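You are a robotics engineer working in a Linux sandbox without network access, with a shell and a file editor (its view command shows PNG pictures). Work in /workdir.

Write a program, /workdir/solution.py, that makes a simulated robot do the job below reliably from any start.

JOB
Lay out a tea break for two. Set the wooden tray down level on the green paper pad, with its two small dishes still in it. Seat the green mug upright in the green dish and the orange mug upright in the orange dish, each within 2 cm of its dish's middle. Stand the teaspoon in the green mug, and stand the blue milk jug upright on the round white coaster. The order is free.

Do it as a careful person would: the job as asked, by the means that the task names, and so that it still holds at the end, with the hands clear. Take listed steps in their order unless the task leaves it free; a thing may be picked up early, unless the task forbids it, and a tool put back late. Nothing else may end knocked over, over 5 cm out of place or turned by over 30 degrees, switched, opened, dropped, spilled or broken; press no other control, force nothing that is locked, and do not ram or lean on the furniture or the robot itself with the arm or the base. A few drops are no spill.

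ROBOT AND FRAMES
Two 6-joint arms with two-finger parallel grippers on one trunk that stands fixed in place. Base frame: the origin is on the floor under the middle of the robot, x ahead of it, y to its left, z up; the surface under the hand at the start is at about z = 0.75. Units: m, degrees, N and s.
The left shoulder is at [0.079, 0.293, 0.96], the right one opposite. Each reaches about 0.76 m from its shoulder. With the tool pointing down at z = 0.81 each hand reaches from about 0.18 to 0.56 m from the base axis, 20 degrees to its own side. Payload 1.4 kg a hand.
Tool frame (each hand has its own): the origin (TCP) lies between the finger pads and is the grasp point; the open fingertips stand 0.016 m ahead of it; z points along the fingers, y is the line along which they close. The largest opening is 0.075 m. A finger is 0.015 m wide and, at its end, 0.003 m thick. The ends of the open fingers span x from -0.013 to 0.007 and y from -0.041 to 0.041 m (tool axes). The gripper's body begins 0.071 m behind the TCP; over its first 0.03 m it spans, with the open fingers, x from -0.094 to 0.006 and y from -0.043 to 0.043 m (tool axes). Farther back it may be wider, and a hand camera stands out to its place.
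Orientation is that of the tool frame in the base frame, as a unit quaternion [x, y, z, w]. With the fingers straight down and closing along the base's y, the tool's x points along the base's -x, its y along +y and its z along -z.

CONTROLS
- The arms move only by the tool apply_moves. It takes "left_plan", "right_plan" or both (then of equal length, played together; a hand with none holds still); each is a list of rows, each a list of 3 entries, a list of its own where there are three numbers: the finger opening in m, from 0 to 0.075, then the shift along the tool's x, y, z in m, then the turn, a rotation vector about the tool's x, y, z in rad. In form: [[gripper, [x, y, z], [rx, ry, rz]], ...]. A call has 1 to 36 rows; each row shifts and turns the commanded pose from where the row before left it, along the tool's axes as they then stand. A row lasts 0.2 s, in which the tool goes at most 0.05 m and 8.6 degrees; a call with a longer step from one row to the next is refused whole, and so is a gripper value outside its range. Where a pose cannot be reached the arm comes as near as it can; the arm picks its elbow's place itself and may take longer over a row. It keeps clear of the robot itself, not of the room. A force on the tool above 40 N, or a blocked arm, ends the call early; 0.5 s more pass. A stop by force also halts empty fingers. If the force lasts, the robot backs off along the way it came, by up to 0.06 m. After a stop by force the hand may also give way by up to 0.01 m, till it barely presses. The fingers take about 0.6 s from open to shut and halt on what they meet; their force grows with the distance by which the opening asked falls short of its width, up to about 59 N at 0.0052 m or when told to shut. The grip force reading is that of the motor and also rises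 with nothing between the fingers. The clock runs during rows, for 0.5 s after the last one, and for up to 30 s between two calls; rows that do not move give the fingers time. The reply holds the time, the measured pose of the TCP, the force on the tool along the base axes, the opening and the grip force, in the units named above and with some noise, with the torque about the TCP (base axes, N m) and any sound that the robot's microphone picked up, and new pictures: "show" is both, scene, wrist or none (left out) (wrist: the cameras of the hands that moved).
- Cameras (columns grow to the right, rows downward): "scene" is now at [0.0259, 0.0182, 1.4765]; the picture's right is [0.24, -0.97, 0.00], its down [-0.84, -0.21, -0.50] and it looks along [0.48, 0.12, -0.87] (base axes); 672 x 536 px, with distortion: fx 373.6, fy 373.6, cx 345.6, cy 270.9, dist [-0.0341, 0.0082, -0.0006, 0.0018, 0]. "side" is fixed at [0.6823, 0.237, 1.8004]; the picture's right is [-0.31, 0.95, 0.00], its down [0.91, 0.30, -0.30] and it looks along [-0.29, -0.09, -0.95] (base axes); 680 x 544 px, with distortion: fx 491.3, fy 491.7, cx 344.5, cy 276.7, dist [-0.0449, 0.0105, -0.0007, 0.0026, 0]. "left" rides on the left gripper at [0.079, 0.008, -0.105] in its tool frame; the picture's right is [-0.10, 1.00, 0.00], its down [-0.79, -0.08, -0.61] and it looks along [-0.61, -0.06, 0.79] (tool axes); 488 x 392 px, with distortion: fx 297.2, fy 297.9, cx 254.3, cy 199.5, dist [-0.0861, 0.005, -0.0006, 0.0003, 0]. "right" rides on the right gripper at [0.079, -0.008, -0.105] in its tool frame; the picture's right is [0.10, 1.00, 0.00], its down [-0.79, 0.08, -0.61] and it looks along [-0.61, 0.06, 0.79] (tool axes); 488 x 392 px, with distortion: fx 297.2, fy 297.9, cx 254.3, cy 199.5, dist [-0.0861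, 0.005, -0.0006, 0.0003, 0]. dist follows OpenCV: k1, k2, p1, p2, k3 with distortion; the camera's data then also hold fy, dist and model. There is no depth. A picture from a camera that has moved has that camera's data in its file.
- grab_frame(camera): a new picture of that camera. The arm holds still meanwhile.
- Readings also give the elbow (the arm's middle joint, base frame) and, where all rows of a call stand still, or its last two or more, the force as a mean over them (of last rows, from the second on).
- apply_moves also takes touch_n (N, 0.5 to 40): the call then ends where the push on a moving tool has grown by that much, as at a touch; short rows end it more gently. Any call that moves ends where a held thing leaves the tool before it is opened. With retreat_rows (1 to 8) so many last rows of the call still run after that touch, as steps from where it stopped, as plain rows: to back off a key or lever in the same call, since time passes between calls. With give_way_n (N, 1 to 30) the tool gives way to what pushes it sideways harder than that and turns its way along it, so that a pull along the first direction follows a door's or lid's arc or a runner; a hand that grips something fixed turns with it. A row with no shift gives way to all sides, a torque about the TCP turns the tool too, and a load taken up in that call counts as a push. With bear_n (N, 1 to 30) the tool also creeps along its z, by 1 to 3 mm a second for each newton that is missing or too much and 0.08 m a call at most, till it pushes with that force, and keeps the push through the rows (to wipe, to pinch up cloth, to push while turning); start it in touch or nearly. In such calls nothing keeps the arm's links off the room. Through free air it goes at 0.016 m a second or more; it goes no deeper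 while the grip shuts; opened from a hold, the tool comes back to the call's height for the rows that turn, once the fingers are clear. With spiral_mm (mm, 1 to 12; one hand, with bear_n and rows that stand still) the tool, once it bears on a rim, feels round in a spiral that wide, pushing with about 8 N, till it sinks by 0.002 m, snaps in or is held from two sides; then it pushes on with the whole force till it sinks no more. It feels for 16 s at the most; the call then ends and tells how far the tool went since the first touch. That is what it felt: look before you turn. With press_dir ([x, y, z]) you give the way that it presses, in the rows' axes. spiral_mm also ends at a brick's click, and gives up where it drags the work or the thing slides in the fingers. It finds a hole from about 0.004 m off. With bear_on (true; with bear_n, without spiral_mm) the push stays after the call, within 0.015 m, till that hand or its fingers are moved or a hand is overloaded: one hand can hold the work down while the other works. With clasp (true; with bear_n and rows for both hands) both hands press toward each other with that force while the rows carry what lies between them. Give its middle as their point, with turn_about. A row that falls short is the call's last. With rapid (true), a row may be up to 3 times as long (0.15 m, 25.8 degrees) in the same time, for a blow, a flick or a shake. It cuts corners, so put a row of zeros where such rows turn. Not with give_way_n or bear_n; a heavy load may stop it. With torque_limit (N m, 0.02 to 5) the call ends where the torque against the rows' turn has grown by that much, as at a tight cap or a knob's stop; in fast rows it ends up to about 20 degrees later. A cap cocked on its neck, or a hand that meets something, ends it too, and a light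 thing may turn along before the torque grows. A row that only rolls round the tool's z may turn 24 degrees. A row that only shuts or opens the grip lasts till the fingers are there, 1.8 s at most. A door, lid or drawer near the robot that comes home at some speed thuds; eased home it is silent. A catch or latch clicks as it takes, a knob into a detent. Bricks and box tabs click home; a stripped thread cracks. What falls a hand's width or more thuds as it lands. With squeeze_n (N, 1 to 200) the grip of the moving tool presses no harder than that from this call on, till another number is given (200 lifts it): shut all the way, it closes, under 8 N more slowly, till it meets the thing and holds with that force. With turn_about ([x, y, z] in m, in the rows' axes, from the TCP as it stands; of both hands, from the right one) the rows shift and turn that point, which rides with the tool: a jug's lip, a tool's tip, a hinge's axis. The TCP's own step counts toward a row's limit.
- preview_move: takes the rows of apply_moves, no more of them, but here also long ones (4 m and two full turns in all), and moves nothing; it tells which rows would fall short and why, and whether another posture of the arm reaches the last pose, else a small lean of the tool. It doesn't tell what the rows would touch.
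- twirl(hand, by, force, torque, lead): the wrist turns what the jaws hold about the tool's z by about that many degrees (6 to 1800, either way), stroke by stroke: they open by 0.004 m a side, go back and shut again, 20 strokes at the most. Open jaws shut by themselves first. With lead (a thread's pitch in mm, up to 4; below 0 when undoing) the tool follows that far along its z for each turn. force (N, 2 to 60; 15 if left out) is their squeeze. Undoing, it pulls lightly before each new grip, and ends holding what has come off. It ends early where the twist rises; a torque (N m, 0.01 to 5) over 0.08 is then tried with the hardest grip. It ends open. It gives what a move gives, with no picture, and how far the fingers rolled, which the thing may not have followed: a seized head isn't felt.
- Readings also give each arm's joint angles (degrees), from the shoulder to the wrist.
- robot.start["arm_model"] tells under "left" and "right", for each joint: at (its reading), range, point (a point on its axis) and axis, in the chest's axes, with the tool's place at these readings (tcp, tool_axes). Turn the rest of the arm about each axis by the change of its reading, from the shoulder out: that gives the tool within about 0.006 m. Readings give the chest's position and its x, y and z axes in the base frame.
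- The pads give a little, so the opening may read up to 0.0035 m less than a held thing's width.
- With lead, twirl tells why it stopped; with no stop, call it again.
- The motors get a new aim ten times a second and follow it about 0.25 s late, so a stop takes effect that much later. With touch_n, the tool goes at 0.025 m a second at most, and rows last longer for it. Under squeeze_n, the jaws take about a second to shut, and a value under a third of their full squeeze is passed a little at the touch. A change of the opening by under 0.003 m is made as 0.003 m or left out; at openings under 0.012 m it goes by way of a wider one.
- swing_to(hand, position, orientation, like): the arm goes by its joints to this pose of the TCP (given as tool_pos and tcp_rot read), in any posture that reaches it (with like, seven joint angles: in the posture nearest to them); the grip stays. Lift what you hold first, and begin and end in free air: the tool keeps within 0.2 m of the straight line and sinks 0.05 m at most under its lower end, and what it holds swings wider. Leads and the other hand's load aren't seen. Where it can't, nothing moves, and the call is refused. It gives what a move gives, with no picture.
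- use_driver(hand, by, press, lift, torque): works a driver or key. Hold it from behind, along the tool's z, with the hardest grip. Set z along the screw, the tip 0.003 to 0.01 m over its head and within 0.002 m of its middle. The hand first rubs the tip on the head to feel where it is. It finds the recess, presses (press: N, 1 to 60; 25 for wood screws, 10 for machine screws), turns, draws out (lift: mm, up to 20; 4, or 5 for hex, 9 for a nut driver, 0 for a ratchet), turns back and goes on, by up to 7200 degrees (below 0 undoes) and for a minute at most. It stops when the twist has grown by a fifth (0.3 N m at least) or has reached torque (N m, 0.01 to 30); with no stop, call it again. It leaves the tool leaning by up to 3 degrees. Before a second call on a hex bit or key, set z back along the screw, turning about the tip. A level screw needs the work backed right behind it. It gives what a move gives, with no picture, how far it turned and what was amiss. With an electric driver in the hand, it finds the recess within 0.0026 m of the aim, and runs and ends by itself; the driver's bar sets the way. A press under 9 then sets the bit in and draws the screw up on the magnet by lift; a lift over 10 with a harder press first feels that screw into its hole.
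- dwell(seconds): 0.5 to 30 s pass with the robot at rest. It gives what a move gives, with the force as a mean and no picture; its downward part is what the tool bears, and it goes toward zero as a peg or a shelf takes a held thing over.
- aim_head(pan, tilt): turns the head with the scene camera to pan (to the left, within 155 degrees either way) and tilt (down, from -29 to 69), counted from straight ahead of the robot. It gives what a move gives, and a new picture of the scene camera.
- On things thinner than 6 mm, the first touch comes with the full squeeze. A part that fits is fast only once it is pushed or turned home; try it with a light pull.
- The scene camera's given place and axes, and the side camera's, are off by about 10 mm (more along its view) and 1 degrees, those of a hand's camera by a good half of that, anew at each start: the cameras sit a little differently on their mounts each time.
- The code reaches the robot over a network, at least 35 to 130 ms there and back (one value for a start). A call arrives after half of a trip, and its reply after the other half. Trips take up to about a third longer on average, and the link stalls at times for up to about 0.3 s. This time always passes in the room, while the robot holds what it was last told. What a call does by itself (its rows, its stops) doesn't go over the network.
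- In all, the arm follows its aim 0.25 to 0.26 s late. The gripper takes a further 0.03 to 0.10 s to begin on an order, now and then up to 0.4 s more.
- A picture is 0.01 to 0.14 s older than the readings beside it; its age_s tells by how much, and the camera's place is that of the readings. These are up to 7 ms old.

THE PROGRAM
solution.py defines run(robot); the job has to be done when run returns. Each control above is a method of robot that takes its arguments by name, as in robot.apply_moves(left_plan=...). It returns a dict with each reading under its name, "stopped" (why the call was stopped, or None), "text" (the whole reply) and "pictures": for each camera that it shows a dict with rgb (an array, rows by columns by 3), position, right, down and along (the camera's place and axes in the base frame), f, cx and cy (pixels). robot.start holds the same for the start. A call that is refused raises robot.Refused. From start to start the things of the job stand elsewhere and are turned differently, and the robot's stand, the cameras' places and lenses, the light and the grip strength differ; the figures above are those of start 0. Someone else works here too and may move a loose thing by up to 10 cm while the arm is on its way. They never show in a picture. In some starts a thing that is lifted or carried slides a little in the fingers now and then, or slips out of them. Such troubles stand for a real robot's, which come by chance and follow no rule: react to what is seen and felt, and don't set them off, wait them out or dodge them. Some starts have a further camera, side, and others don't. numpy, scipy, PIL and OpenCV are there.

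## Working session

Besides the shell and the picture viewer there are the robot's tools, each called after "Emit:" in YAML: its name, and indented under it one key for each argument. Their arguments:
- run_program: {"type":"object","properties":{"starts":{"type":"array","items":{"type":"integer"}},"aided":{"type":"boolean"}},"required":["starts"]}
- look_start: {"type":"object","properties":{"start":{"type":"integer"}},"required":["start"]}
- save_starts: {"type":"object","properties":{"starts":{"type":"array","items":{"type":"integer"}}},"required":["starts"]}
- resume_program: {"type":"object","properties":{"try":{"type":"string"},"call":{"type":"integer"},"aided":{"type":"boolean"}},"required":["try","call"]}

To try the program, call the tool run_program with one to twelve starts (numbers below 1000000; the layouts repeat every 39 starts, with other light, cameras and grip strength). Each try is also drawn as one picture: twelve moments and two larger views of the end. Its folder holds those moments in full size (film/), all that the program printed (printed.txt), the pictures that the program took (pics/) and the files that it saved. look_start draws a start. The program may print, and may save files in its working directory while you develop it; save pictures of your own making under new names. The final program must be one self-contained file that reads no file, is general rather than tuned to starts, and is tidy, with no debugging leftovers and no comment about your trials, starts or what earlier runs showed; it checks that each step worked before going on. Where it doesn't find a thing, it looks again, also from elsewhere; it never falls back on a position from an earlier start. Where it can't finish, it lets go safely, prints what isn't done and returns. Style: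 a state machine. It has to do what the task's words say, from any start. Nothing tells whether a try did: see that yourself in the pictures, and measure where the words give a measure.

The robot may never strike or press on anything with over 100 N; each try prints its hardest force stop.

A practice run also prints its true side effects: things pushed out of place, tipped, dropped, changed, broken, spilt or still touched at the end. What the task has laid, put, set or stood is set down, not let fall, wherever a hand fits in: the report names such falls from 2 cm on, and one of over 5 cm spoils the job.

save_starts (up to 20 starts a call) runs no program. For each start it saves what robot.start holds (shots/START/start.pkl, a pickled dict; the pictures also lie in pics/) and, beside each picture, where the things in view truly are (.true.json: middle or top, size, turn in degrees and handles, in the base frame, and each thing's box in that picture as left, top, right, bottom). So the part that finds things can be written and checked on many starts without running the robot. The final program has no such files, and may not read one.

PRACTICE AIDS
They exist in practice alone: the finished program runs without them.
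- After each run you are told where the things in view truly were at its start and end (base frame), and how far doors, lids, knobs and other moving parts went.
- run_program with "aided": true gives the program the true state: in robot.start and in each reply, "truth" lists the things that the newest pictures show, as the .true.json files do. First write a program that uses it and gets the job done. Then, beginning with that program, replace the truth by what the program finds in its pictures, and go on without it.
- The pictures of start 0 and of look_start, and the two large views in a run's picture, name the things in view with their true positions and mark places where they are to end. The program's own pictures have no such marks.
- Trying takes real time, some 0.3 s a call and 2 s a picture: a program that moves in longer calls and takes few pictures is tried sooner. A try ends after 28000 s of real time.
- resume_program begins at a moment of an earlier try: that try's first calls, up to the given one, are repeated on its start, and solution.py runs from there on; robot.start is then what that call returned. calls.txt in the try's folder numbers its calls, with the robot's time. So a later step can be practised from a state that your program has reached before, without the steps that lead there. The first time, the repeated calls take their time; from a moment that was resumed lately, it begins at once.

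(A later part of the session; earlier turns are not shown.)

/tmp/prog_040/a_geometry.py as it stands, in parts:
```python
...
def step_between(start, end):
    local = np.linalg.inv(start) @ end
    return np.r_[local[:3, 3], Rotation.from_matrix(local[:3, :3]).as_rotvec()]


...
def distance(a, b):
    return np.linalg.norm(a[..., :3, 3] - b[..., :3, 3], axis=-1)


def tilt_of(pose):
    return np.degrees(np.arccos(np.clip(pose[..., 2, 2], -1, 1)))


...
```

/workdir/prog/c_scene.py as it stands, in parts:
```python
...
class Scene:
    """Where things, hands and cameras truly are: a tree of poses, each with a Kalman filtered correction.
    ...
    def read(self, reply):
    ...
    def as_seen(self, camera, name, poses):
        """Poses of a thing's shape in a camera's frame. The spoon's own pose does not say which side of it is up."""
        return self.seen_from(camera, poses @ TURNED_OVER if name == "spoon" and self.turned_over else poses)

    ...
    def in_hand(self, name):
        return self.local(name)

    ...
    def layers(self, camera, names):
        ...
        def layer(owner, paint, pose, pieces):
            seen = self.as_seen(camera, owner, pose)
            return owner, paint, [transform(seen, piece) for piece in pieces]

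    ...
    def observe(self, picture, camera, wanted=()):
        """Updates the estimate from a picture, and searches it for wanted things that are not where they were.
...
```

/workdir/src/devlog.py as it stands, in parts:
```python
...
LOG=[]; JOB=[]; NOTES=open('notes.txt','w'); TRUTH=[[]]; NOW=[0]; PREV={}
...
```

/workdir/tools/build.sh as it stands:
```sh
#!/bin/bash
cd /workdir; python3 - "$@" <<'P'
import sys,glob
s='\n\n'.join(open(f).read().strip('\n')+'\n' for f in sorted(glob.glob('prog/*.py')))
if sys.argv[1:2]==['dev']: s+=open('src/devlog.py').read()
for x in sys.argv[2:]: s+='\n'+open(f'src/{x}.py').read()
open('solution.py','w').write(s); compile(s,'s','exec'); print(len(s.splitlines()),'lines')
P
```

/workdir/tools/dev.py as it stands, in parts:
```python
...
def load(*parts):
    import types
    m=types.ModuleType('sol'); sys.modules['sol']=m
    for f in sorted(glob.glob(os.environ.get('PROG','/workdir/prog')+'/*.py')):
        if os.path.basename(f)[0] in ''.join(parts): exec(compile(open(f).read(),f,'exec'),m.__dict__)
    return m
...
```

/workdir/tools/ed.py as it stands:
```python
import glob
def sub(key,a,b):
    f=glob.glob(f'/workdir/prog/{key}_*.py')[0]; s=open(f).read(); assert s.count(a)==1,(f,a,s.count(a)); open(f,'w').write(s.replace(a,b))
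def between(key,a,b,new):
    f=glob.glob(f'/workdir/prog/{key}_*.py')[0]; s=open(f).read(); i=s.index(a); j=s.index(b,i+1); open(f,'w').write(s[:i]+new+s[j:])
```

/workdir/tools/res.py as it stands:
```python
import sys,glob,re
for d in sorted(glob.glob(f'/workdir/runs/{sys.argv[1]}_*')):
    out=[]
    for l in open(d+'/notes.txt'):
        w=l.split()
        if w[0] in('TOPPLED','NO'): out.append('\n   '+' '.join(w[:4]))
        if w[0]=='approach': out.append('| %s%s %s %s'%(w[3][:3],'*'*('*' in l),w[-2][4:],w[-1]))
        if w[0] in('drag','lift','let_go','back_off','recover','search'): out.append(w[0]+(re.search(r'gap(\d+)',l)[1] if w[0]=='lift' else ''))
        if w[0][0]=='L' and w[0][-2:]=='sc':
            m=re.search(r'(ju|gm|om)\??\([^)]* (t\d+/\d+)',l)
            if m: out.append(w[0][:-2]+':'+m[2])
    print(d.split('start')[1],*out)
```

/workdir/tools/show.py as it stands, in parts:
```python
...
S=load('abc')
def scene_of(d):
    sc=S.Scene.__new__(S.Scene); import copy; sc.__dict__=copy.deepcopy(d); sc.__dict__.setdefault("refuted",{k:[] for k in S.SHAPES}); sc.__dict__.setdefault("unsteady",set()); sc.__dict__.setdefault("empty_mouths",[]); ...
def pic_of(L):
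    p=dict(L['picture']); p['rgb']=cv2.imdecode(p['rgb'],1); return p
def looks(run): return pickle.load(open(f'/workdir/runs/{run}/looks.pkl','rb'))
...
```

View /workdir/out/m1.png

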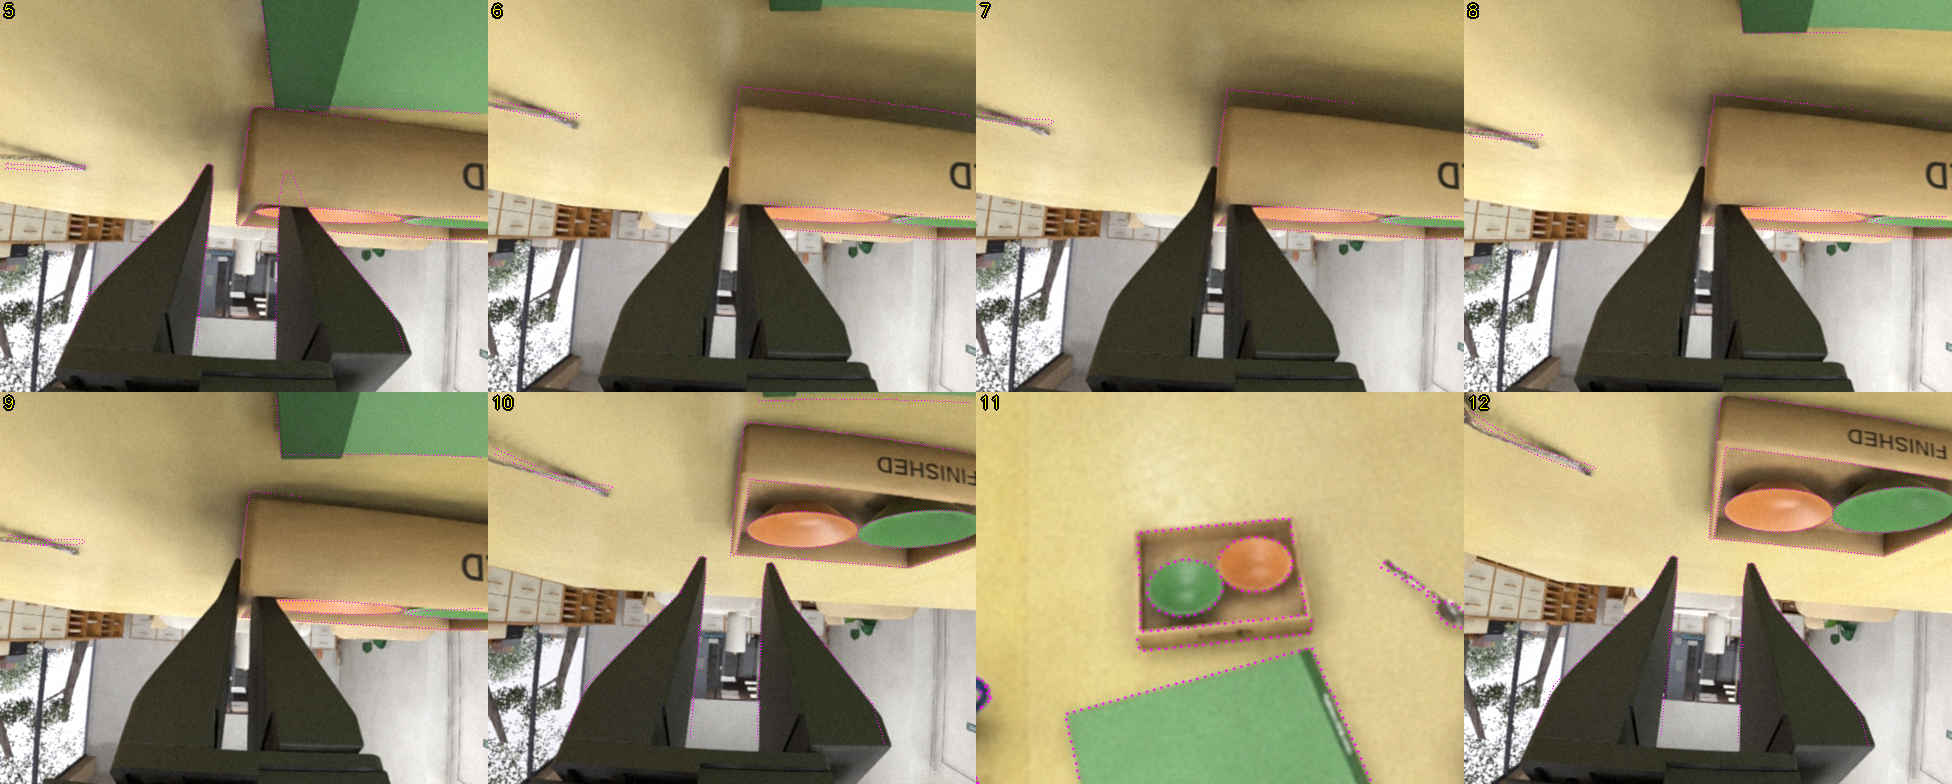

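```bash
cd /workdir && cat > /tmp/r7.py <<'E'
import sys,glob,copy; sys.path.insert(0,'tools')
from show import *
_l=S.Scene.layers; MODE=[0]
def layers(s,camera,names):
    out=_l(s,camera,names)
    if MODE[0] and s.parent.get('tray')==camera:
        drop=('wood',) if MODE[0]==1 else ('wood','shade')
        out=[(o,None if o=='tray' and p in drop else p,x) for o,p,x in out]
    return out
S.Scene.layers=layers
for d in sorted(sum((glob.glob(f'runs/{a}*') for a in sys.argv[1:]),[])):
    run=d.split('/')[1]; LK=looks(run); LOG=pickle.load(open(d+'/log.pkl','rb')); seqs=[]
    for i,L in enumerate(LK):
        if L['before']['parent'].get('tray') in S.SIDES:
            if seqs and seqs[-1][-1]==i-1: seqs[-1].append(i)
            else: seqs.append([i])
    for seq in seqs:
        res=[]
        for m in (0,1,2):
            MODE[0]=m; sc=scene_of(LK[seq[0]]['before']); H=sc.base['tray'].copy(); out=[]; c=LK[seq[0]]['call']
            for i in seq:
                L=LK[i]
                for e in LOG[c+1:L['call']+1]:
                    if e['call']!='grab_frame': sc.read(e['reply'])
                c=L['call']; sc.observe(pic_of(L),L['camera'],L['wanted'])
                st=S.step_between(H,sc.in_hand('tray')); out.append((S.distance(np.linalg.inv(H),np.linalg.inv(sc.in_hand('tray')))*1000,st))
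            res.append('%2d>%2d max%2d %s'%(out[0][0],out[-1][0],max(o[0] for o in out),np.round(out[-1][1]*[1e3,1e3,1e3,57,57,57]).astype(int)))
        print(run[-4:],seq[0],'tilt%d'%(180-S.tilt_of(np.linalg.inv(H))),' | '.join(res),flush=True)
    del LK,LOG
E
OMP_NUM_THREADS=1 python3 /tmp/r7.py 041 039 > /tmp/o1 & OMP_NUM_THREADS=1 python3 /tmp/r7.py 040 037 >/tmp/o2; wait; cat /tmp/o1 /tmp/o2
```

```text
1077 6 tilt10  4> 1 max 4 [-2  0 -3 -2  3  0] |  4> 5 max 5 [ 0 -4 -5 -3  0  0] |  3> 5 max 5 [ 0 -2 -6 -3  0  0]
1078 6 tilt15  2> 3 max 3 [-2  0 -4  0  0  0] |  1> 4 max 4 [ 0  1 -5  0  0  0] |  1> 3 max 3 [-1  0 -4  0  1  0]
1079 9 tilt45  4> 6 max 6 [ 0 -7  3 -1  0  0] |  5> 3 max 5 [ 0 -3  2  0  0 -1] |  6> 6 max 6 [ 0 -4  3  0  1  0]
1080 6 tilt45 15>17 max17 [-19   0   0  -1   2   1] |  1> 1 max 1 [ 0 -1 -3 -1  0 -1] |  2> 6 max 6 [ 9 -2 -4  1  3 -3]
1080 16 tilt50  1> 1 max 1 [ 1 -1 -2 -1  0  0] |  0> 3 max 3 [ 3  1 -1 -1  0  0] |  0> 2 max 2 [0 0 2 0 0 1]
1081 8 tilt15  3> 4 max 4 [ 1 -3 -2  0  0  0] |  2> 3 max 3 [ 1 -3 -2  0  0  0] |  2> 2 max 3 [ 2 -3 -2  0  0 -1]
1082 9 tilt20  3> 2 max 4 [ 2 -2 -1 -1  0 -3] |  3> 1 max 3 [ 0 -1 -1  0  1  0] |  3> 3 max 3 [ 1 -2 -1  0  1  1]
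1083 12 tilt10  2> 2 max 2 [1 0 3 0 0 0] |  2> 2 max 2 [0 0 3 0 0 0] |  1> 1 max 1 [ 1  1  2  0 -1  0]
1084 7 tilt20  2> 3 max 3 [2 2 1 0 0 1] |  2> 2 max 2 [1 2 1 0 0 0] |  3> 2 max 3 [1 0 1 0 1 1]
1085 9 tilt35  6> 6 max 6 [ 3 -7 -5 -1 -2  0] |  6> 6 max 6 [ 1 -2 -8  0 -1  0] |  7> 6 max 7 [ 0  0 -8  0 -1  0]
1086 9 tilt40 16>17 max17 [-13  -3   3  -1   0  -2] |  3> 4 max 4 [-4  0  1  0  0  0] |  2>11 max11 [-9 -1  1  0 -2 -1]
1086 18 tilt40  0> 1 max 1 [ 1 -1 -2 -1  0  0] |  2> 2 max 2 [ 3 -1 -2  0  0  0] |  1> 2 max 2 [ 2 -1 -2 -1  0  0]
1087 7 tilt15  2> 5 max 5 [ 2  0  1  0 -3  0] |  1> 2 max 2 [ 0  2 -1  0  0  0] |  1> 2 max 2 [ 0  3 -2  0  0  0]
1088 6 tilt5  3> 2 max 3 [ 1  1  1  0  0 -1] |  3> 4 max 4 [0 4 2 0 1 0] |  3> 2 max 3 [0 1 2 0 1 0]
1101 6 tilt20  3> 2 max 4 [0 1 2 0 0 0] |  2> 2 max 2 [0 1 2 0 0 0] |  2> 2 max 2 [-1  1  1  0  0  0]
1102 6 tilt40  5> 3 max 5 [-4 -1 -7 -1  4  0] |  2> 3 max 3 [-1  0 -7 -1  4  0] |  2> 3 max 3 [-2  0 -8 -1  4  0]
1103 13 tilt0  0> 1 max 1 [-1  0  0  0  0 -1] |  0> 0 max 0 [0 0 0 0 0 0] |  0> 0 max 1 [-1  0  0  0  0  0]
1105 8 tilt35  3> 4 max 4 [0 5 4 1 0 1] |  4> 3 max 4 [1 2 2 1 0 0] |  4> 3 max 4 [ 1  1  3  1  0 -1]
1106 6 tilt35  1> 1 max 1 [ 0 -1 -1  0  0  0] |  1> 2 max 2 [ 1  0 -2  0  0  0] |  1> 2 max 2 [ 1  1 -2  0  0  0]
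1107 7 tilt30  2> 5 max 5 [-1 -4  3  0  1  0] |  3> 2 max 3 [ 1 -2  1  0  0  0] |  3> 3 max 5 [ 1 -2  1  0  0  1]
1108 23 tilt40  0> 1 max 1 [-1  1 -1  0  0  0] |  2> 3 max 3 [-3 -2  0  0  0 -1] |  1> 1 max 1 [-1  0  0  0  1  1]
1109 6 tilt45 14> 8 max14 [-8 -2  0 -1  0  0] |  0> 0 max 0 [ 1 -1 -1  0  0 -1] |  1> 6 max 6 [ 9 -2 -2  1  2 -3]
1109 15 tilt45 14>10 max14 [-12   0  -1  -1   1   0] |  1> 1 max 1 [ 2 -1 -2  0  0 -1] |  2> 6 max 6 [ 9 -2 -3  1  2 -3]
1109 24 tilt45 14>12 max15 [-14  -1  -1  -1   2   0] |  1> 2 max 2 [ 0 -1 -3 -1  0 -1] |  2> 7 max 7 [11 -3 -5  1  3 -3]
1109 35 tilt45 24>19 max24 [-19  -1   2  -1   2   0] |  4> 5 max 5 [-3 -1  1 -1  2  0] |  1> 4 max 4 [ 7 -3 -1  1  3 -3]
1109 46 tilt50  0>60 max62 [-67   7  36   3 -13   7] |  0>11 max19 [-8  0  3 -1  6  0] |  0> 2 max 3 [ 3 -2  5  1 -5 -1]
1109 61 tilt5  6> 7 max 7 [-2  2  7  1  0  0] |  4> 6 max 6 [ 0 -1  7  1  0  0] |  5> 6 max 6 [-1  3  7  1  0  1]
1110 10 tilt45  4> 4 max 4 [ 0 -2 -5  0  1 -1] |  3> 4 max 4 [ 0  0 -5  0  1  0] |  3> 3 max 3 [ 1 -2 -5  0  1  0]
1111 10 tilt40  2> 1 max 2 [-2 -1 -1  0  0 -1] |  1> 0 max 1 [ 0 -2 -1  0  0 -1] |  1> 3 max 3 [-1 -3  0  0  2 -1]
1112 6 tilt15  2> 3 max 3 [ 0 -1 -5  0  1 -1] |  2> 5 max 5 [ 0  2 -7  0  1  0] |  2> 5 max 5 [ 0  2 -7  0  1  0]
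1065 6 tilt20  4> 4 max 4 [ 2  0 -1  0  0 -3] |  1> 1 max 1 [ 0  1 -2  0  0  0] |  2> 1 max 2 [ 0  0 -2  0  0  0]
1066 9 tilt40  4> 3 max 4 [-1 -1  2  0  0  1] |  3> 3 max 3 [-2  1  2  0  0  2] |  2> 2 max 3 [-2  2  2  0  0  1]
1067 21 tilt35  1> 1 max 1 [-2 -1 -1  0  0  0] |  1> 1 max 1 [ 1  0 -2  0  0  0] |  0> 2 max 4 [ 1  0 -2 -1  0  0]
1068 7 tilt35  4> 4 max 4 [-2 -2  3  0  0  0] |  2> 2 max 3 [ 1 -1  2  0  0  0] |  3> 2 max 4 [ 0 -2  2  0  0  0]
1069 8 tilt40  3>10 max10 [-10  -1  -1   0   0   0] |  4> 5 max 6 [-5  0 -2  0  0  0] | 14>11 max14 [ -4   2 -15   2   8   1]
1070 6 tilt40  3> 1 max 3 [ 0 -1  1  0  0  0] |  2> 2 max 2 [3 0 0 0 0 0] |  0> 2 max 2 [2 0 0 0 0 0]
1071 7 tilt40  0> 1 max 1 [-2 -1 -1 -1  0  0] |  0> 0 max 1 [ 1  0 -1 -1  0  0] |  0> 2 max 2 [-1  1 -2  0 -1  0]
1072 9 tilt45 22>35 max35 [ -2  19  22 -13   3   0] |  0> 6 max 6 [ 0  3  1 -9  0  0] |  0> 1 max 3 [ 0 -3  0 -9 -1 -1]
1072 22 tilt45 10>11 max25 [-2  5  2 -8  1 -2] | 10> 4 max16 [ 0  0  2 -8  0 -1] |  0> 4 max 4 [ 0  0  1 -8  0 -1]
1073 8 tilt5  4> 8 max 8 [ 0  2  5  0  1 -2] |  6> 5 max 6 [0 3 4 0 1 0] |  5> 4 max 5 [1 2 3 0 0 2]
1074 13 tilt35  3> 3 max 4 [-3 -1  0  0  0  0] |  1> 2 max 3 [-2  0 -1  0  0  0] |  1> 2 max 4 [-3  0 -1  0  0  0]
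1075 8 tilt40  2> 3 max 3 [-1  1  3  0  0  0] |  2> 3 max 3 [2 0 2 0 0 0] |  4> 3 max 4 [ 1  3  3  1  0 -1]
1076 8 tilt40  1> 1 max 1 [-1 -1  1  0  0 -1] |  1> 1 max 2 [0 0 1 0 0 0] |  5> 4 max 5 [ 0 -3  1 -1  1  1]
1089 6 tilt35  2> 3 max 3 [-4 -1 -2  0  0  0] |  1> 2 max 2 [-2  0 -2  0  0  0] |  0> 2 max 4 [-2  0 -2  0  1  0]
1090 9 tilt45  1> 1 max 1 [-1 -1 -2  0  1  0] |  1> 1 max 2 [ 0 -2 -2  0  1 -1] |  1> 0 max 2 [-1 -1 -2  0  1  0]
1091 8 tilt40  1> 1 max 1 [-1 -1 -1  0  0 -1] |  3> 1 max 3 [ 0 -1 -1  0  0  0] |  5> 4 max 5 [ 1 -4 -1  0  0  1]
1092 8 tilt40  2> 2 max 2 [-1  0  2  1  0 -1] |  1> 2 max 2 [1 0 1 0 0 0] |  1> 2 max 2 [-1  2  2  1  0  0]
1093 7 tilt40  1> 1 max 1 [-1  2  0  0  0  0] |  1> 2 max 2 [-1  3  0  0  0  1] |  0> 3 max 3 [-1  4  0  1  0  0]
1094 6 tilt20  2> 4 max 4 [ 1  0  0 -1  0 -3] |  1> 1 max 1 [ 0  1 -1  0  1  0] |  1> 1 max 1 [ 1  0 -1  0  1  0]
1095 6 tilt45  3> 2 max 3 [ 2 -1 -3 -1  0  0] |  2> 2 max 2 [ 3  0 -3 -1  0 -1] |  2> 1 max 2 [ 1  0 -2 -1  2  0]
1096 6 tilt10  2> 2 max 2 [ 0 -1  2  0  0  0] |  1> 2 max 2 [0 0 2 0 0 0] |  1> 1 max 2 [0 0 2 0 0 0]
1097 16 tilt40  1> 6 max 6 [-6 -1  0  0  1  0] |  0> 2 max 2 [-3  0  0  0  1  0] |  0> 2 max 3 [-3  0 -1  0  1  0]
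1098 9 tilt15  3> 5 max 5 [ 2 -1 -1  0  1  3] |  1> 2 max 2 [ 2 -2 -1  0  0  0] |  2> 2 max 2 [ 2 -1 -1  0  0  0]
1099 6 tilt45  1> 1 max 1 [-1 -1 -1  0  0  0] |  1> 2 max 3 [ 0  2 -1  0  0  0] |  1> 2 max 2 [ 0 -3 -2  0  1  0]
1100 7 tilt15  3> 7 max 7 [ 2 -2  0  0  0  3] |  2> 3 max 3 [ 1 -3 -1  0  0  0] |  2> 3 max 3 [ 2 -3 -1  0  0 -1]
```

```bash
cd /workdir && cat > /tmp/e4.py <<'E'
import sys; sys.path.insert(0,'tools')
from ed import *
sub('c','''            seen = self.as_seen(camera, owner, pose)
            return owner, paint,''','''            if paint == "wood" and self.parent[owner] == camera:   # a lifted tray's shadow looks much like its outside
                paint = None
            seen = self.as_seen(camera, owner, pose)
            return owner, paint,''')
E
python3 /tmp/e4.py; awk 'length>120' prog/*.py; cat tools/calls.py; OMP_NUM_THREADS=1 python3 tools/calls.py 041_start1108 6 18;  OMP_NUM_THREADS=1 python3 tools/show.py 041_start1108 2 3 4 5
```

```text
from dev import *
S=load('a')
LOG=pickle.load(open(f'runs/{sys.argv[1]}/log.pkl','rb')); key=sys.argv[4] if sys.argv[4:] else 'zzz'
np.set_printoptions(precision=1)
for i in range(int(sys.argv[2]),int(sys.argv[3])+1):
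    e=LOG[i]; r=e['reply']; a=e.get('args',{}); side='left' if 'left_plan' in a else 'right'
    c=['%s y%d t%d z%d'%((np.array(t['centre'][:2])*1000).astype(int),t['yaw'],t['tilt'],t['foot_top_z'][0]*1000) for t in r.get('truth',[]) if any(k in t['name'] for k in key.split(','))]
    if e['call']=='apply_moves': print(i,side[0],len(a[side+'_plan']),r['t'],(np.array(r[side+'_tool_pos'])*1000).astype(int),'g%.1f'%(r[side+'_finger_gap']*1000),np.round(np.delete(r[side+'_joint angles'],2)).astype(int),'F',np.round(r[side+'_wrist_force']).astype(int),*c)
    else: print(i,e['call'],*a.values(),*c)
6 grab_frame right
7 r 15 29.5 [549 -43 879] g29.5 [ 27  59  40  64  75 -63] F [-10  -5  -2]
8 dwell 4
9 grab_frame right
10 r 11 37.6 [566 -23 824] g29.5 [ 28  69  32  60  74 -63] F [-9 -6 -2]
11 dwell 4
12 grab_frame right
13 r 9 45.3 [563 -15 779] g29.5 [ 29  76  29  58  75 -61] F [-5 -2 -2]
14 r 4 46.7 [570 -11 786] g29.5 [ 29  75  29  57  75 -61] F [12  5  0]
15 dwell 4
16 r 3 52.5 [569 -11 786] g29.5 [ 29  75  29  57  75 -61] F [11  6 -1]
17 r 14 56.0 [565 -26 877] g29.5 [ 28  64  32  63  75 -62] F [-3 -1 -1]
18 dwell 4
```

View /workdir/out/m1.png

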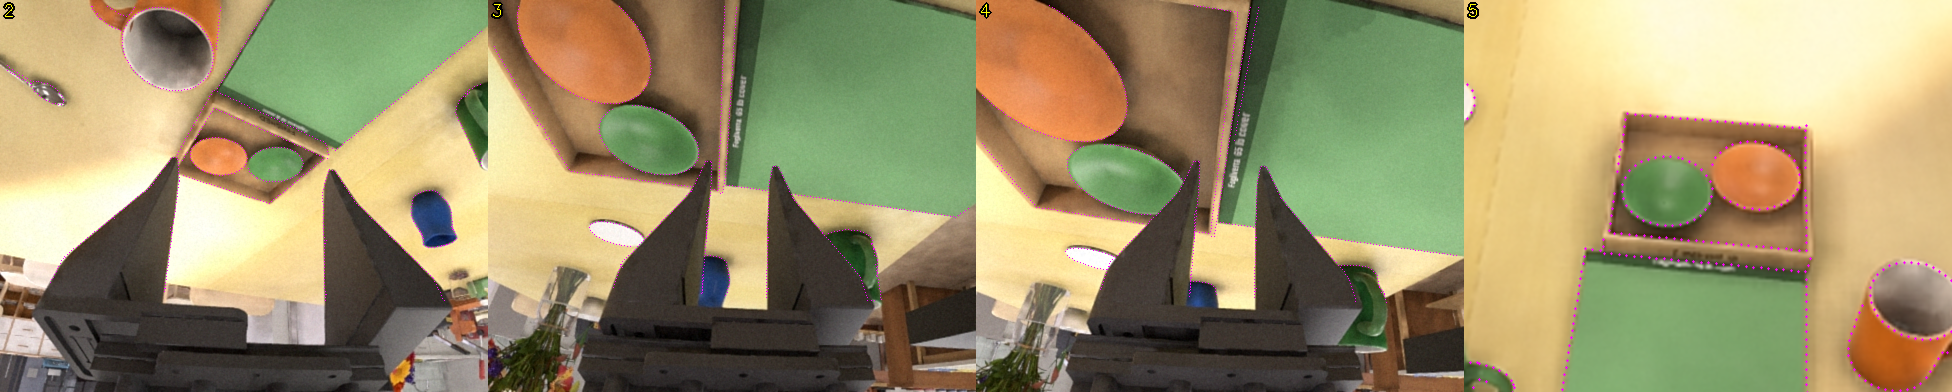

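```bash
cd /workdir && tools/build.sh dev && rm -rf /tmp/prog_042 && cp -r prog /tmp/prog_042
```

```text
2173 lines
```

Emit:
run_program:
  starts: [1104,1109,1113,1114,1115,1116,1117,1118,1119,1120,1121,1122]

```text
start 1104: the program ran to its end; ended at 380 s after 185 calls; force stops 0; side effects: none; picture: runs/042_start1104/film.png
truly, at the start (base frame, m): finished work tray middle [0.6, -0.162, 0.765], turned -90.0 degrees; paper pad middle [0.355, -0.164, 0.753], turned 88.0 degrees; mug middle [0.373, 0.062, 0.797], turned -90.0 degrees; clay trinket dish middle [0.585, -0.118, 0.764], turned -90.0 degrees; mug middle [0.396, -0.552, 0.797], turned -90.0 degrees; clay trinket dish middle [0.615, -0.206, 0.764], turned -90.0 degrees; teaspoon middle [0.602, -0.447, 0.757], turned -111.0 degrees; milk jug middle [0.555, 0.07, 0.8], turned -166.0 degrees; coaster blank middle [0.673, 0.205, 0.752], turned 124.0 degrees
truly, at the end (base frame, m): finished work tray middle [0.354, -0.161, 0.772], turned -91.0 degrees; paper pad middle [0.355, -0.164, 0.753], turned 88.0 degrees; mug middle [0.346, -0.105, 0.827], turned 45.0 degrees; clay trinket dish middle [0.339, -0.116, 0.771], turned -91.0 degrees; mug middle [0.381, -0.209, 0.827], turned -19.0 degrees; clay trinket dish middle [0.367, -0.205, 0.771], turned -91.0 degrees; teaspoon middle [0.339, -0.101, 0.849], turned -98.0 degrees; milk jug middle [0.655, 0.205, 0.805], turned 179.0 degrees; coaster blank middle [0.673, 0.205, 0.752], turned 124.0 degrees
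tries {'tray': 1, 'green mug': 2, 'orange mug': 1, 'jug': 1, 'spoon': 3} stops 1 t 379.8

start 1109: the program ran to its end; ended at 308 s after 156 calls; force stops 0; side effects: none; picture: runs/042_start1109/film.png
truly, at the start (base frame, m): finished work tray middle [0.7, -0.019, 0.765], turned -90.0 degrees; paper pad middle [0.471, 0.005, 0.753], turned -169.0 degrees; mug middle [0.443, 0.291, 0.797], turned -90.0 degrees; clay trinket dish middle [0.685, 0.025, 0.764], turned -90.0 degrees; mug middle [0.421, -0.307, 0.797], turned -90.0 degrees; clay trinket dish middle [0.715, -0.063, 0.764], turned -90.0 degrees; teaspoon middle [0.672, -0.262, 0.757], turned -149.0 degrees; milk jug middle [0.551, 0.284, 0.8], turned -97.0 degrees; coaster blank middle [0.716, 0.403, 0.752], turned -90.0 degrees
truly, at the end (base frame, m): finished work tray middle [0.477, 0.015, 0.772], turned -78.0 degrees; paper pad middle [0.471, 0.005, 0.753], turned -169.0 degrees; mug middle [0.443, 0.061, 0.827], turned -173.0 degrees; clay trinket dish middle [0.454, 0.055, 0.771], turned -78.0 degrees; mug middle [0.516, -0.029, 0.827], turned -12.0 degrees; clay trinket dish middle [0.501, -0.025, 0.771], turned -78.0 degrees; teaspoon middle [0.482, 0.064, 0.85], turned 178.0 degrees; milk jug middle [0.736, 0.4, 0.805], turned -12.0 degrees; coaster blank middle [0.716, 0.403, 0.752], turned -90.0 degrees
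tries {'tray': 1, 'green mug': 1, 'orange mug': 1, 'jug': 1, 'spoon': 2} stops 0 t 307.7

start 1113: the program ran to its end; ended at 331 s after 172 calls; force stops 0; side effects: none; picture: runs/042_start1113/film.png
truly, at the start (base frame, m): finished work tray middle [0.65, -0.041, 0.765], turned -90.0 degrees; paper pad middle [0.423, -0.031, 0.753], turned -90.0 degrees; mug middle [0.333, 0.164, 0.797], turned -90.0 degrees; clay trinket dish middle [0.635, 0.003, 0.764], turned -90.0 degrees; mug middle [0.366, -0.26, 0.797], turned -90.0 degrees; clay trinket dish middle [0.665, -0.085, 0.764], turned -90.0 degrees; teaspoon middle [0.654, -0.342, 0.757], turned -89.0 degrees; milk jug middle [0.611, 0.373, 0.8], turned 87.0 degrees; coaster blank middle [0.727, 0.24, 0.752], turned -119.0 degrees
truly, at the end (base frame, m): finished work tray middle [0.425, -0.03, 0.772], turned -90.0 degrees; paper pad middle [0.423, -0.031, 0.753], turned -90.0 degrees; mug middle [0.417, 0.026, 0.827], turned 73.0 degrees; clay trinket dish middle [0.41, 0.014, 0.771], turned -89.0 degrees; mug middle [0.451, -0.08, 0.827], turned -21.0 degrees; clay trinket dish middle [0.44, -0.073, 0.771], turned -89.0 degrees; teaspoon middle [0.431, -0.002, 0.851], turned 139.0 degrees; milk jug middle [0.758, 0.243, 0.805], turned 18.0 degrees; coaster blank middle [0.727, 0.24, 0.752], turned -119.0 degrees
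tries {'tray': 1, 'green mug': 1, 'orange mug': 1, 'jug': 1, 'spoon': 2} stops 0 t 330.7

start 1114: the program ran to its end; ended at 265 s after 138 calls; force stops 0; side effects: none; picture: runs/042_start1114/film.png
truly, at the start (base frame, m): finished work tray middle [0.65, 0.074, 0.765], turned -90.0 degrees; paper pad middle [0.405, 0.074, 0.753], turned -170.0 degrees; mug middle [0.416, 0.445, 0.797], turned -90.0 degrees; clay trinket dish middle [0.635, 0.118, 0.764], turned -90.0 degrees; mug middle [0.396, -0.302, 0.797], turned -90.0 degrees; clay trinket dish middle [0.665, 0.03, 0.764], turned -90.0 degrees; teaspoon middle [0.556, -0.299, 0.757], turned -174.0 degrees; milk jug middle [0.554, 0.37, 0.8], turned 82.0 degrees; coaster blank middle [0.688, 0.281, 0.752], turned 10.0 degrees
truly, at the end (base frame, m): finished work tray middle [0.411, 0.072, 0.772], turned -80.0 degrees; paper pad middle [0.405, 0.074, 0.753], turned -169.0 degrees; mug middle [0.382, 0.109, 0.827], turned -162.0 degrees; clay trinket dish middle [0.39, 0.11, 0.771], turned -75.0 degrees; mug middle [0.448, 0.028, 0.827], turned -10.0 degrees; clay trinket dish middle [0.433, 0.032, 0.771], turned -80.0 degrees; teaspoon middle [0.409, 0.129, 0.848], turned -119.0 degrees; milk jug middle [0.708, 0.285, 0.805], turned 17.0 degrees; coaster blank middle [0.688, 0.281, 0.752], turned 10.0 degrees
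tries {'tray': 1, 'green mug': 1, 'orange mug': 1, 'jug': 1, 'spoon': 1} stops 0 t 265.4

start 1115: the program ran to its end; ended at 425 s after 202 calls; force stops 0; side effects: none; picture: runs/042_start1115/film.png
truly, at the start (base frame, m): finished work tray middle [0.65, -0.104, 0.765], turned -90.0 degrees; paper pad middle [0.394, -0.072, 0.753], turned -3.0 degrees; mug middle [0.433, 0.209, 0.797], turned -90.0 degrees; clay trinket dish middle [0.635, -0.06, 0.764], turned -90.0 degrees; mug middle [0.431, -0.457, 0.797], turned -90.0 degrees; clay trinket dish middle [0.665, -0.148, 0.764], turned -90.0 degrees; teaspoon middle [0.644, -0.4, 0.757], turned 164.0 degrees; milk jug middle [0.54, 0.154, 0.8], turned -76.0 degrees; coaster blank middle [0.706, 0.081, 0.752], turned -127.0 degrees
truly, at the end (base frame, m): finished work tray middle [0.392, -0.072, 0.772], turned -93.0 degrees; paper pad middle [0.394, -0.072, 0.753], turned -3.0 degrees; mug middle [0.388, -0.02, 0.827], turned 37.0 degrees; clay trinket dish middle [0.38, -0.027, 0.771], turned -92.0 degrees; mug middle [0.419, -0.125, 0.827], turned -24.0 degrees; clay trinket dish middle [0.406, -0.116, 0.771], turned -93.0 degrees; teaspoon middle [0.377, -0.01, 0.85], turned -104.0 degrees; milk jug middle [0.729, 0.069, 0.805], turned -33.0 degrees; coaster blank middle [0.706, 0.081, 0.752], turned -127.0 degrees
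tries {'tray': 2, 'green mug': 2, 'orange mug': 1, 'jug': 1, 'spoon': 2} stops 0 t 424.9

start 1116: the program ran to its end; ended at 277 s after 137 calls; force stops 0; side effects: none; picture: runs/042_start1116/film.png
truly, at the start (base frame, m): finished work tray middle [0.6, -0.198, 0.765], turned -90.0 degrees; paper pad middle [0.36, -0.185, 0.753], turned -166.0 degrees; mug middle [0.257, 0.132, 0.797], turned -90.0 degrees; clay trinket dish middle [0.585, -0.154, 0.764], turned -90.0 degrees; mug middle [0.328, -0.538, 0.797], turned -90.0 degrees; clay trinket dish middle [0.615, -0.242, 0.764], turned -90.0 degrees; teaspoon middle [0.385, -0.408, 0.757], turned 23.0 degrees; milk jug middle [0.413, 0.07, 0.8], turned -94.0 degrees; coaster blank middle [0.652, -0.011, 0.752], turned -47.0 degrees
truly, at the end (base frame, m): finished work tray middle [0.357, -0.177, 0.772], turned -77.0 degrees; paper pad middle [0.36, -0.185, 0.753], turned -166.0 degrees; mug middle [0.318, -0.134, 0.827], turned -178.0 degrees; clay trinket dish middle [0.333, -0.137, 0.771], turned -77.0 degrees; mug middle [0.394, -0.221, 0.827], turned -10.0 degrees; clay trinket dish middle [0.382, -0.216, 0.771], turned -77.0 degrees; teaspoon middle [0.356, -0.139, 0.851], turned 161.0 degrees; milk jug middle [0.657, -0.015, 0.805], turned -45.0 degrees; coaster blank middle [0.652, -0.011, 0.752], turned -47.0 degrees
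tries {'tray': 1, 'green mug': 1, 'orange mug': 1, 'jug': 1, 'spoon': 1} stops 0 t 276.7

start 1117: the program ran to its end; ended at 270 s after 135 calls; force stops 0; side effects: none; picture: runs/042_start1117/film.png
truly, at the start (base frame, m): finished work tray middle [0.55, -0.062, 0.765], turned -90.0 degrees; paper pad middle [0.323, -0.052, 0.753], turned -90.0 degrees; mug middle [0.312, 0.151, 0.797], turned -90.0 degrees; clay trinket dish middle [0.535, -0.018, 0.764], turned -90.0 degrees; mug middle [0.347, -0.274, 0.797], turned -90.0 degrees; clay trinket dish middle [0.565, -0.106, 0.764], turned -90.0 degrees; teaspoon middle [0.522, -0.208, 0.757], turned 9.0 degrees; milk jug middle [0.523, 0.276, 0.8], turned 93.0 degrees; coaster blank middle [0.732, 0.158, 0.752], turned -127.0 degrees
truly, at the end (base frame, m): finished work tray middle [0.332, -0.043, 0.772], turned -89.0 degrees; paper pad middle [0.322, -0.052, 0.753], turned -90.0 degrees; mug middle [0.31, 0.021, 0.827], turned 72.0 degrees; clay trinket dish middle [0.316, 0.0, 0.771], turned -88.0 degrees; mug middle [0.359, -0.097, 0.827], turned -65.0 degrees; clay trinket dish middle [0.348, -0.087, 0.771], turned -89.0 degrees; teaspoon middle [0.324, 0.002, 0.85], turned 171.0 degrees; milk jug middle [0.747, 0.165, 0.805], turned 18.0 degrees; coaster blank middle [0.732, 0.158, 0.752], turned -127.0 degrees; bead spoon middle [0.51, 0.748, 0.757], turned 2.0 degrees
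tries {'tray': 1, 'green mug': 1, 'orange mug': 1, 'jug': 1, 'spoon': 1} stops 0 t 270.5

start 1118: the program ran to its end; ended at 330 s after 156 calls; force stops 0; side effects: none; picture: runs/042_start1118/film.png
truly, at the start (base frame, m): finished work tray middle [0.65, -0.063, 0.765], turned -90.0 degrees; paper pad middle [0.413, 0.087, 0.753], turned -1.0 degrees; mug middle [0.488, 0.309, 0.797], turned -90.0 degrees; clay trinket dish middle [0.635, -0.019, 0.764], turned -90.0 degrees; mug middle [0.358, -0.216, 0.797], turned -90.0 degrees; clay trinket dish middle [0.665, -0.107, 0.764], turned -90.0 degrees; teaspoon middle [0.546, -0.361, 0.757], turned -56.0 degrees; milk jug middle [0.652, 0.274, 0.8], turned 89.0 degrees; coaster blank middle [0.766, 0.117, 0.752], turned -65.0 degrees
truly, at the end (base frame, m): finished work tray middle [0.417, 0.09, 0.772], turned -91.0 degrees; paper pad middle [0.413, 0.087, 0.753], turned -1.0 degrees; mug middle [0.406, 0.147, 0.827], turned 66.0 degrees; clay trinket dish middle [0.403, 0.134, 0.771], turned -91.0 degrees; mug middle [0.442, 0.04, 0.827], turned -23.0 degrees; clay trinket dish middle [0.431, 0.046, 0.771], turned -91.0 degrees; teaspoon middle [0.418, 0.132, 0.85], turned 170.0 degrees; milk jug middle [0.789, 0.118, 0.805], turned 18.0 degrees; coaster blank middle [0.766, 0.117, 0.752], turned -65.0 degrees
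tries {'tray': 1, 'green mug': 2, 'orange mug': 1, 'jug': 1, 'spoon': 1} stops 0 t 330.4

start 1119: the program ran to its end; ended at 517 s after 249 calls; force stops 0; side effects: none; picture: runs/042_start1119/film.png
truly, at the start (base frame, m): finished work tray middle [0.744, -0.05, 0.765], turned -90.0 degrees; paper pad middle [0.497, -0.025, 0.753], turned 88.0 degrees; mug middle [0.529, 0.282, 0.797], turned -90.0 degrees; clay trinket dish middle [0.729, -0.006, 0.764], turned -90.0 degrees; mug middle [0.43, -0.228, 0.797], turned -90.0 degrees; clay trinket dish middle [0.759, -0.094, 0.764], turned -90.0 degrees; teaspoon middle [0.801, -0.271, 0.757], turned 131.0 degrees; milk jug middle [0.656, 0.387, 0.8], turned -61.0 degrees; coaster blank middle [0.752, 0.246, 0.752], turned -101.0 degrees
truly, at the end (base frame, m): finished work tray middle [0.497, -0.025, 0.772], turned -91.0 degrees; paper pad middle [0.497, -0.025, 0.753], turned 88.0 degrees; mug middle [0.473, 0.025, 0.827], turned -160.0 degrees; clay trinket dish middle [0.485, 0.023, 0.771], turned -89.0 degrees; mug middle [0.526, -0.073, 0.827], turned -37.0 degrees; clay trinket dish middle [0.512, -0.065, 0.771], turned -91.0 degrees; teaspoon middle [0.465, 0.034, 0.852], turned 2.0 degrees; milk jug middle [0.771, 0.24, 0.805], turned -24.0 degrees; coaster blank middle [0.752, 0.246, 0.752], turned -101.0 degrees
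tries {'tray': 2, 'green mug': 1, 'orange mug': 1, 'jug': 1, 'spoon': 7} stops 3 t 517.1

start 1120: the program ran to its end; ended at 385 s after 174 calls; force stops 0; side effects: none; picture: runs/042_start1120/film.png
truly, at the start (base frame, m): finished work tray middle [0.6, 0.028, 0.765], turned -90.0 degrees; paper pad middle [0.349, 0.002, 0.753], turned 164.0 degrees; mug middle [0.388, 0.381, 0.797], turned -90.0 degrees; clay trinket dish middle [0.585, 0.072, 0.764], turned -90.0 degrees; mug middle [0.344, -0.35, 0.797], turned -90.0 degrees; clay trinket dish middle [0.615, -0.016, 0.764], turned -90.0 degrees; teaspoon middle [0.609, -0.146, 0.757], turned 138.0 degrees; milk jug middle [0.564, 0.477, 0.8], turned -10.0 degrees; coaster blank middle [0.748, 0.294, 0.752], turned -1.0 degrees
truly, at the end (base frame, m): finished work tray middle [0.344, 0.006, 0.772], turned -106.0 degrees; paper pad middle [0.349, 0.002, 0.753], turned 164.0 degrees; mug middle [0.35, 0.062, 0.827], turned 35.0 degrees; clay trinket dish middle [0.342, 0.052, 0.771], turned -106.0 degrees; mug middle [0.346, -0.052, 0.827], turned -59.0 degrees; clay trinket dish middle [0.345, -0.04, 0.771], turned -106.0 degrees; teaspoon middle [0.327, 0.032, 0.85], turned 81.0 degrees; milk jug middle [0.77, 0.299, 0.805], turned 19.0 degrees; coaster blank middle [0.748, 0.294, 0.752], turned -2.0 degrees
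tries {'tray': 1, 'green mug': 1, 'orange mug': 1, 'jug': 2, 'spoon': 2} stops 0 t 385.4

start 1121: the program ran to its end; ended at 331 s after 161 calls; force stops 0; side effects: none; picture: runs/042_start1121/film.png
truly, at the start (base frame, m): finished work tray middle [0.6, -0.143, 0.765], turned -90.0 degrees; paper pad middle [0.373, -0.133, 0.753], turned -90.0 degrees; mug middle [0.332, 0.137, 0.797], turned -90.0 degrees; clay trinket dish middle [0.585, -0.099, 0.764], turned -90.0 degrees; mug middle [0.385, -0.491, 0.797], turned -90.0 degrees; clay trinket dish middle [0.615, -0.187, 0.764], turned -90.0 degrees; teaspoon middle [0.573, -0.331, 0.757], turned 7.0 degrees; milk jug middle [0.49, 0.182, 0.8], turned 84.0 degrees; coaster blank middle [0.614, 0.279, 0.752], turned 60.0 degrees
truly, at the end (base frame, m): finished work tray middle [0.388, -0.135, 0.772], turned -89.0 degrees; paper pad middle [0.373, -0.133, 0.753], turned -90.0 degrees; mug middle [0.36, -0.095, 0.827], turned -175.0 degrees; clay trinket dish middle [0.373, -0.091, 0.771], turned -89.0 degrees; mug middle [0.411, -0.189, 0.827], turned -47.0 degrees; clay trinket dish middle [0.403, -0.179, 0.771], turned -89.0 degrees; teaspoon middle [0.397, -0.103, 0.851], turned 154.0 degrees; milk jug middle [0.604, 0.281, 0.805], turned 168.0 degrees; coaster blank middle [0.614, 0.279, 0.752], turned 60.0 degrees
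tries {'tray': 1, 'green mug': 1, 'orange mug': 2, 'jug': 1, 'spoon': 2} stops 1 t 331.2

start 1122: the program ran to its end; ended at 361 s after 175 calls; force stops 0; side effects: none; picture: runs/042_start1122/film.png
truly, at the start (base frame, m): finished work tray middle [0.46, -0.389, 0.765], turned -135.0 degrees; paper pad middle [0.286, -0.21, 0.753], turned 135.0 degrees; mug middle [0.409, -0.03, 0.797], turned -135.0 degrees; clay trinket dish middle [0.48, -0.347, 0.764], turned -135.0 degrees; mug middle [0.207, -0.449, 0.797], turned -135.0 degrees; clay trinket dish middle [0.439, -0.431, 0.764], turned -135.0 degrees; teaspoon middle [0.286, -0.549, 0.757], turned -30.0 degrees; milk jug middle [0.611, 0.037, 0.8], turned -113.0 degrees; coaster blank middle [0.74, -0.366, 0.752], turned 60.0 degrees
truly, at the end (base frame, m): finished work tray middle [0.302, -0.198, 0.772], turned -137.0 degrees; paper pad middle [0.286, -0.21, 0.753], turned 135.0 degrees; mug middle [0.326, -0.153, 0.827], turned 128.0 degrees; clay trinket dish middle [0.33, -0.163, 0.771], turned -139.0 degrees; mug middle [0.269, -0.243, 0.827], turned 171.0 degrees; clay trinket dish middle [0.28, -0.238, 0.771], turned -137.0 degrees; teaspoon middle [0.351, -0.181, 0.85], turned 125.0 degrees; milk jug middle [0.715, -0.371, 0.805], turned -175.0 degrees; coaster blank middle [0.74, -0.366, 0.752], turned 60.0 degrees
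tries {'tray': 2, 'green mug': 1, 'orange mug': 1, 'jug': 1, 'spoon': 1} stops 1 t 360.6
```

```bash
cd /workdir && python3 tools/res.py 042 | cut -c1-700
```

```text
1104 | tra 1.2 tilt20 lift5 let_go | gre 0.3 tilt10 back_off | gre 0.5 tilt0 lift7 let_go | ora 0.2 tilt0 lift7 let_go | jug 0.2 tilt45 lift62 let_go | spo* 2.7 tilt11 lift6 let_go | spo 0.8 tilt30 lift7 recover back_off | spo 1.1 tilt20 lift7 let_go
1109 | tra 4.7 tilt45 lift5 let_go | gre 0.3 tilt10 lift7 let_go | ora 0.6 tilt19 lift6 let_go | jug 0.4 tilt55 lift61 let_go | spo* 2.0 tilt39 lift6 let_go | spo 0.6 tilt0 lift8 let_go
1113 | tra 4.8 tilt35 lift5 let_go | gre 0.3 tilt0 lift7 let_go | ora 0.3 tilt10 lift6 let_go | jug 0.4 tilt60 lift61 let_go | spo* 4.4 tilt40 lift2 let_go | spo 0.9 tilt29 lift7 let_go
1114 | tra 2.6 tilt39 lift5 let_go | gre 0.2 tilt0 lift8 let_go | ora 0.4 tilt9 lift7 let_go | jug 0.2 tilt50 lift61 let_go | spo 2.1 tilt19 lift7 let_go
1115 | tra 1.4 tilt24 back_off | tra 2.7 tilt40 lift5 let_go | gre 0.3 tilt0 back_off | gre 0.5 tilt0 lift7 let_go | ora 0.2 tilt9 lift6 let_go | jug 0.4 tilt60 lift60 let_go | spo* 2.0 tilt39 lift6 let_go | spo 0.7 tilt9 lift7 let_go
1116 | tra 1.2 tilt10 lift5 let_go | gre 0.4 tilt10 lift6 let_go | ora 0.2 tilt0 lift7 let_go | jug 0.3 tilt55 lift61 let_go | spo 0.9 tilt30 lift8 let_go
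1117 | tra 1.5 tilt20 lift5 let_go | gre 0.2 tilt0 lift7 let_go | ora 0.2 tilt0 lift8 let_go | jug 0.6 tilt60 lift60 let_go | spo 1.1 tilt19 lift7 let_go
1118 | tra 2.3 tilt45 lift5 let_go | gre 0.3 tilt10 back_off | gre 0.2 tilt0 lift7 let_go | ora 0.5 tilt9 lift6 let_go | jug 1.3 tilt69 lift60 let_go | spo 1.0 tilt29 lift7 let_go
1119 | tra 6.4 tilt45 lift5 recover back_off | tra 6.9 tilt39 lift5 let_go | gre 0.6 tilt10 lift7 let_go | ora 0.5 tilt9 lift6 let_go | jug 0.4 tilt59 lift61 let_go | spo* 19.9 tilt50 drag | spo* 3.4 tilt40 lift2 let_go | spo 0.6 tilt9 lift8 recover back_off | spo 1.2 tilt19 lift8 recover back_off | spo 1.5 tilt10 back_off | spo 2.0 tilt30 back_off | spo 1.9 tilt0 lift8 let_go
1120 | tra 2.3 tilt14 lift5 let_go | gre 0.2 tilt0 lift8 let_go | ora 0.2 tilt0 lift8 let_go | jug 0.3 tilt60 back_off | jug 0.8 tilt60 lift61 let_go | spo* 2.3 tilt39 lift6 let_go | spo 1.0 tilt29 lift8 let_go
1121 | tra 1.3 tilt19 lift5 let_go | gre 0.5 tilt0 lift8 let_go | ora 0.2 tilt0 back_off | ora 0.3 tilt0 lift8 let_go | jug 0.2 tilt45 lift61 let_go | spo 0.8 tilt29 lift7 recover back_off | spo 1.4 tilt29 lift7 let_go
1122 | tra 4.0 tilt0 back_off recover back_off | tra 3.2 tilt9 lift5 let_go | gre 0.3 tilt10 lift6 let_go | ora 0.1 tilt0 lift8 let_go | jug 1.1 tilt60 lift61 let_go | spo 3.5 tilt9 lift7 let_go
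```

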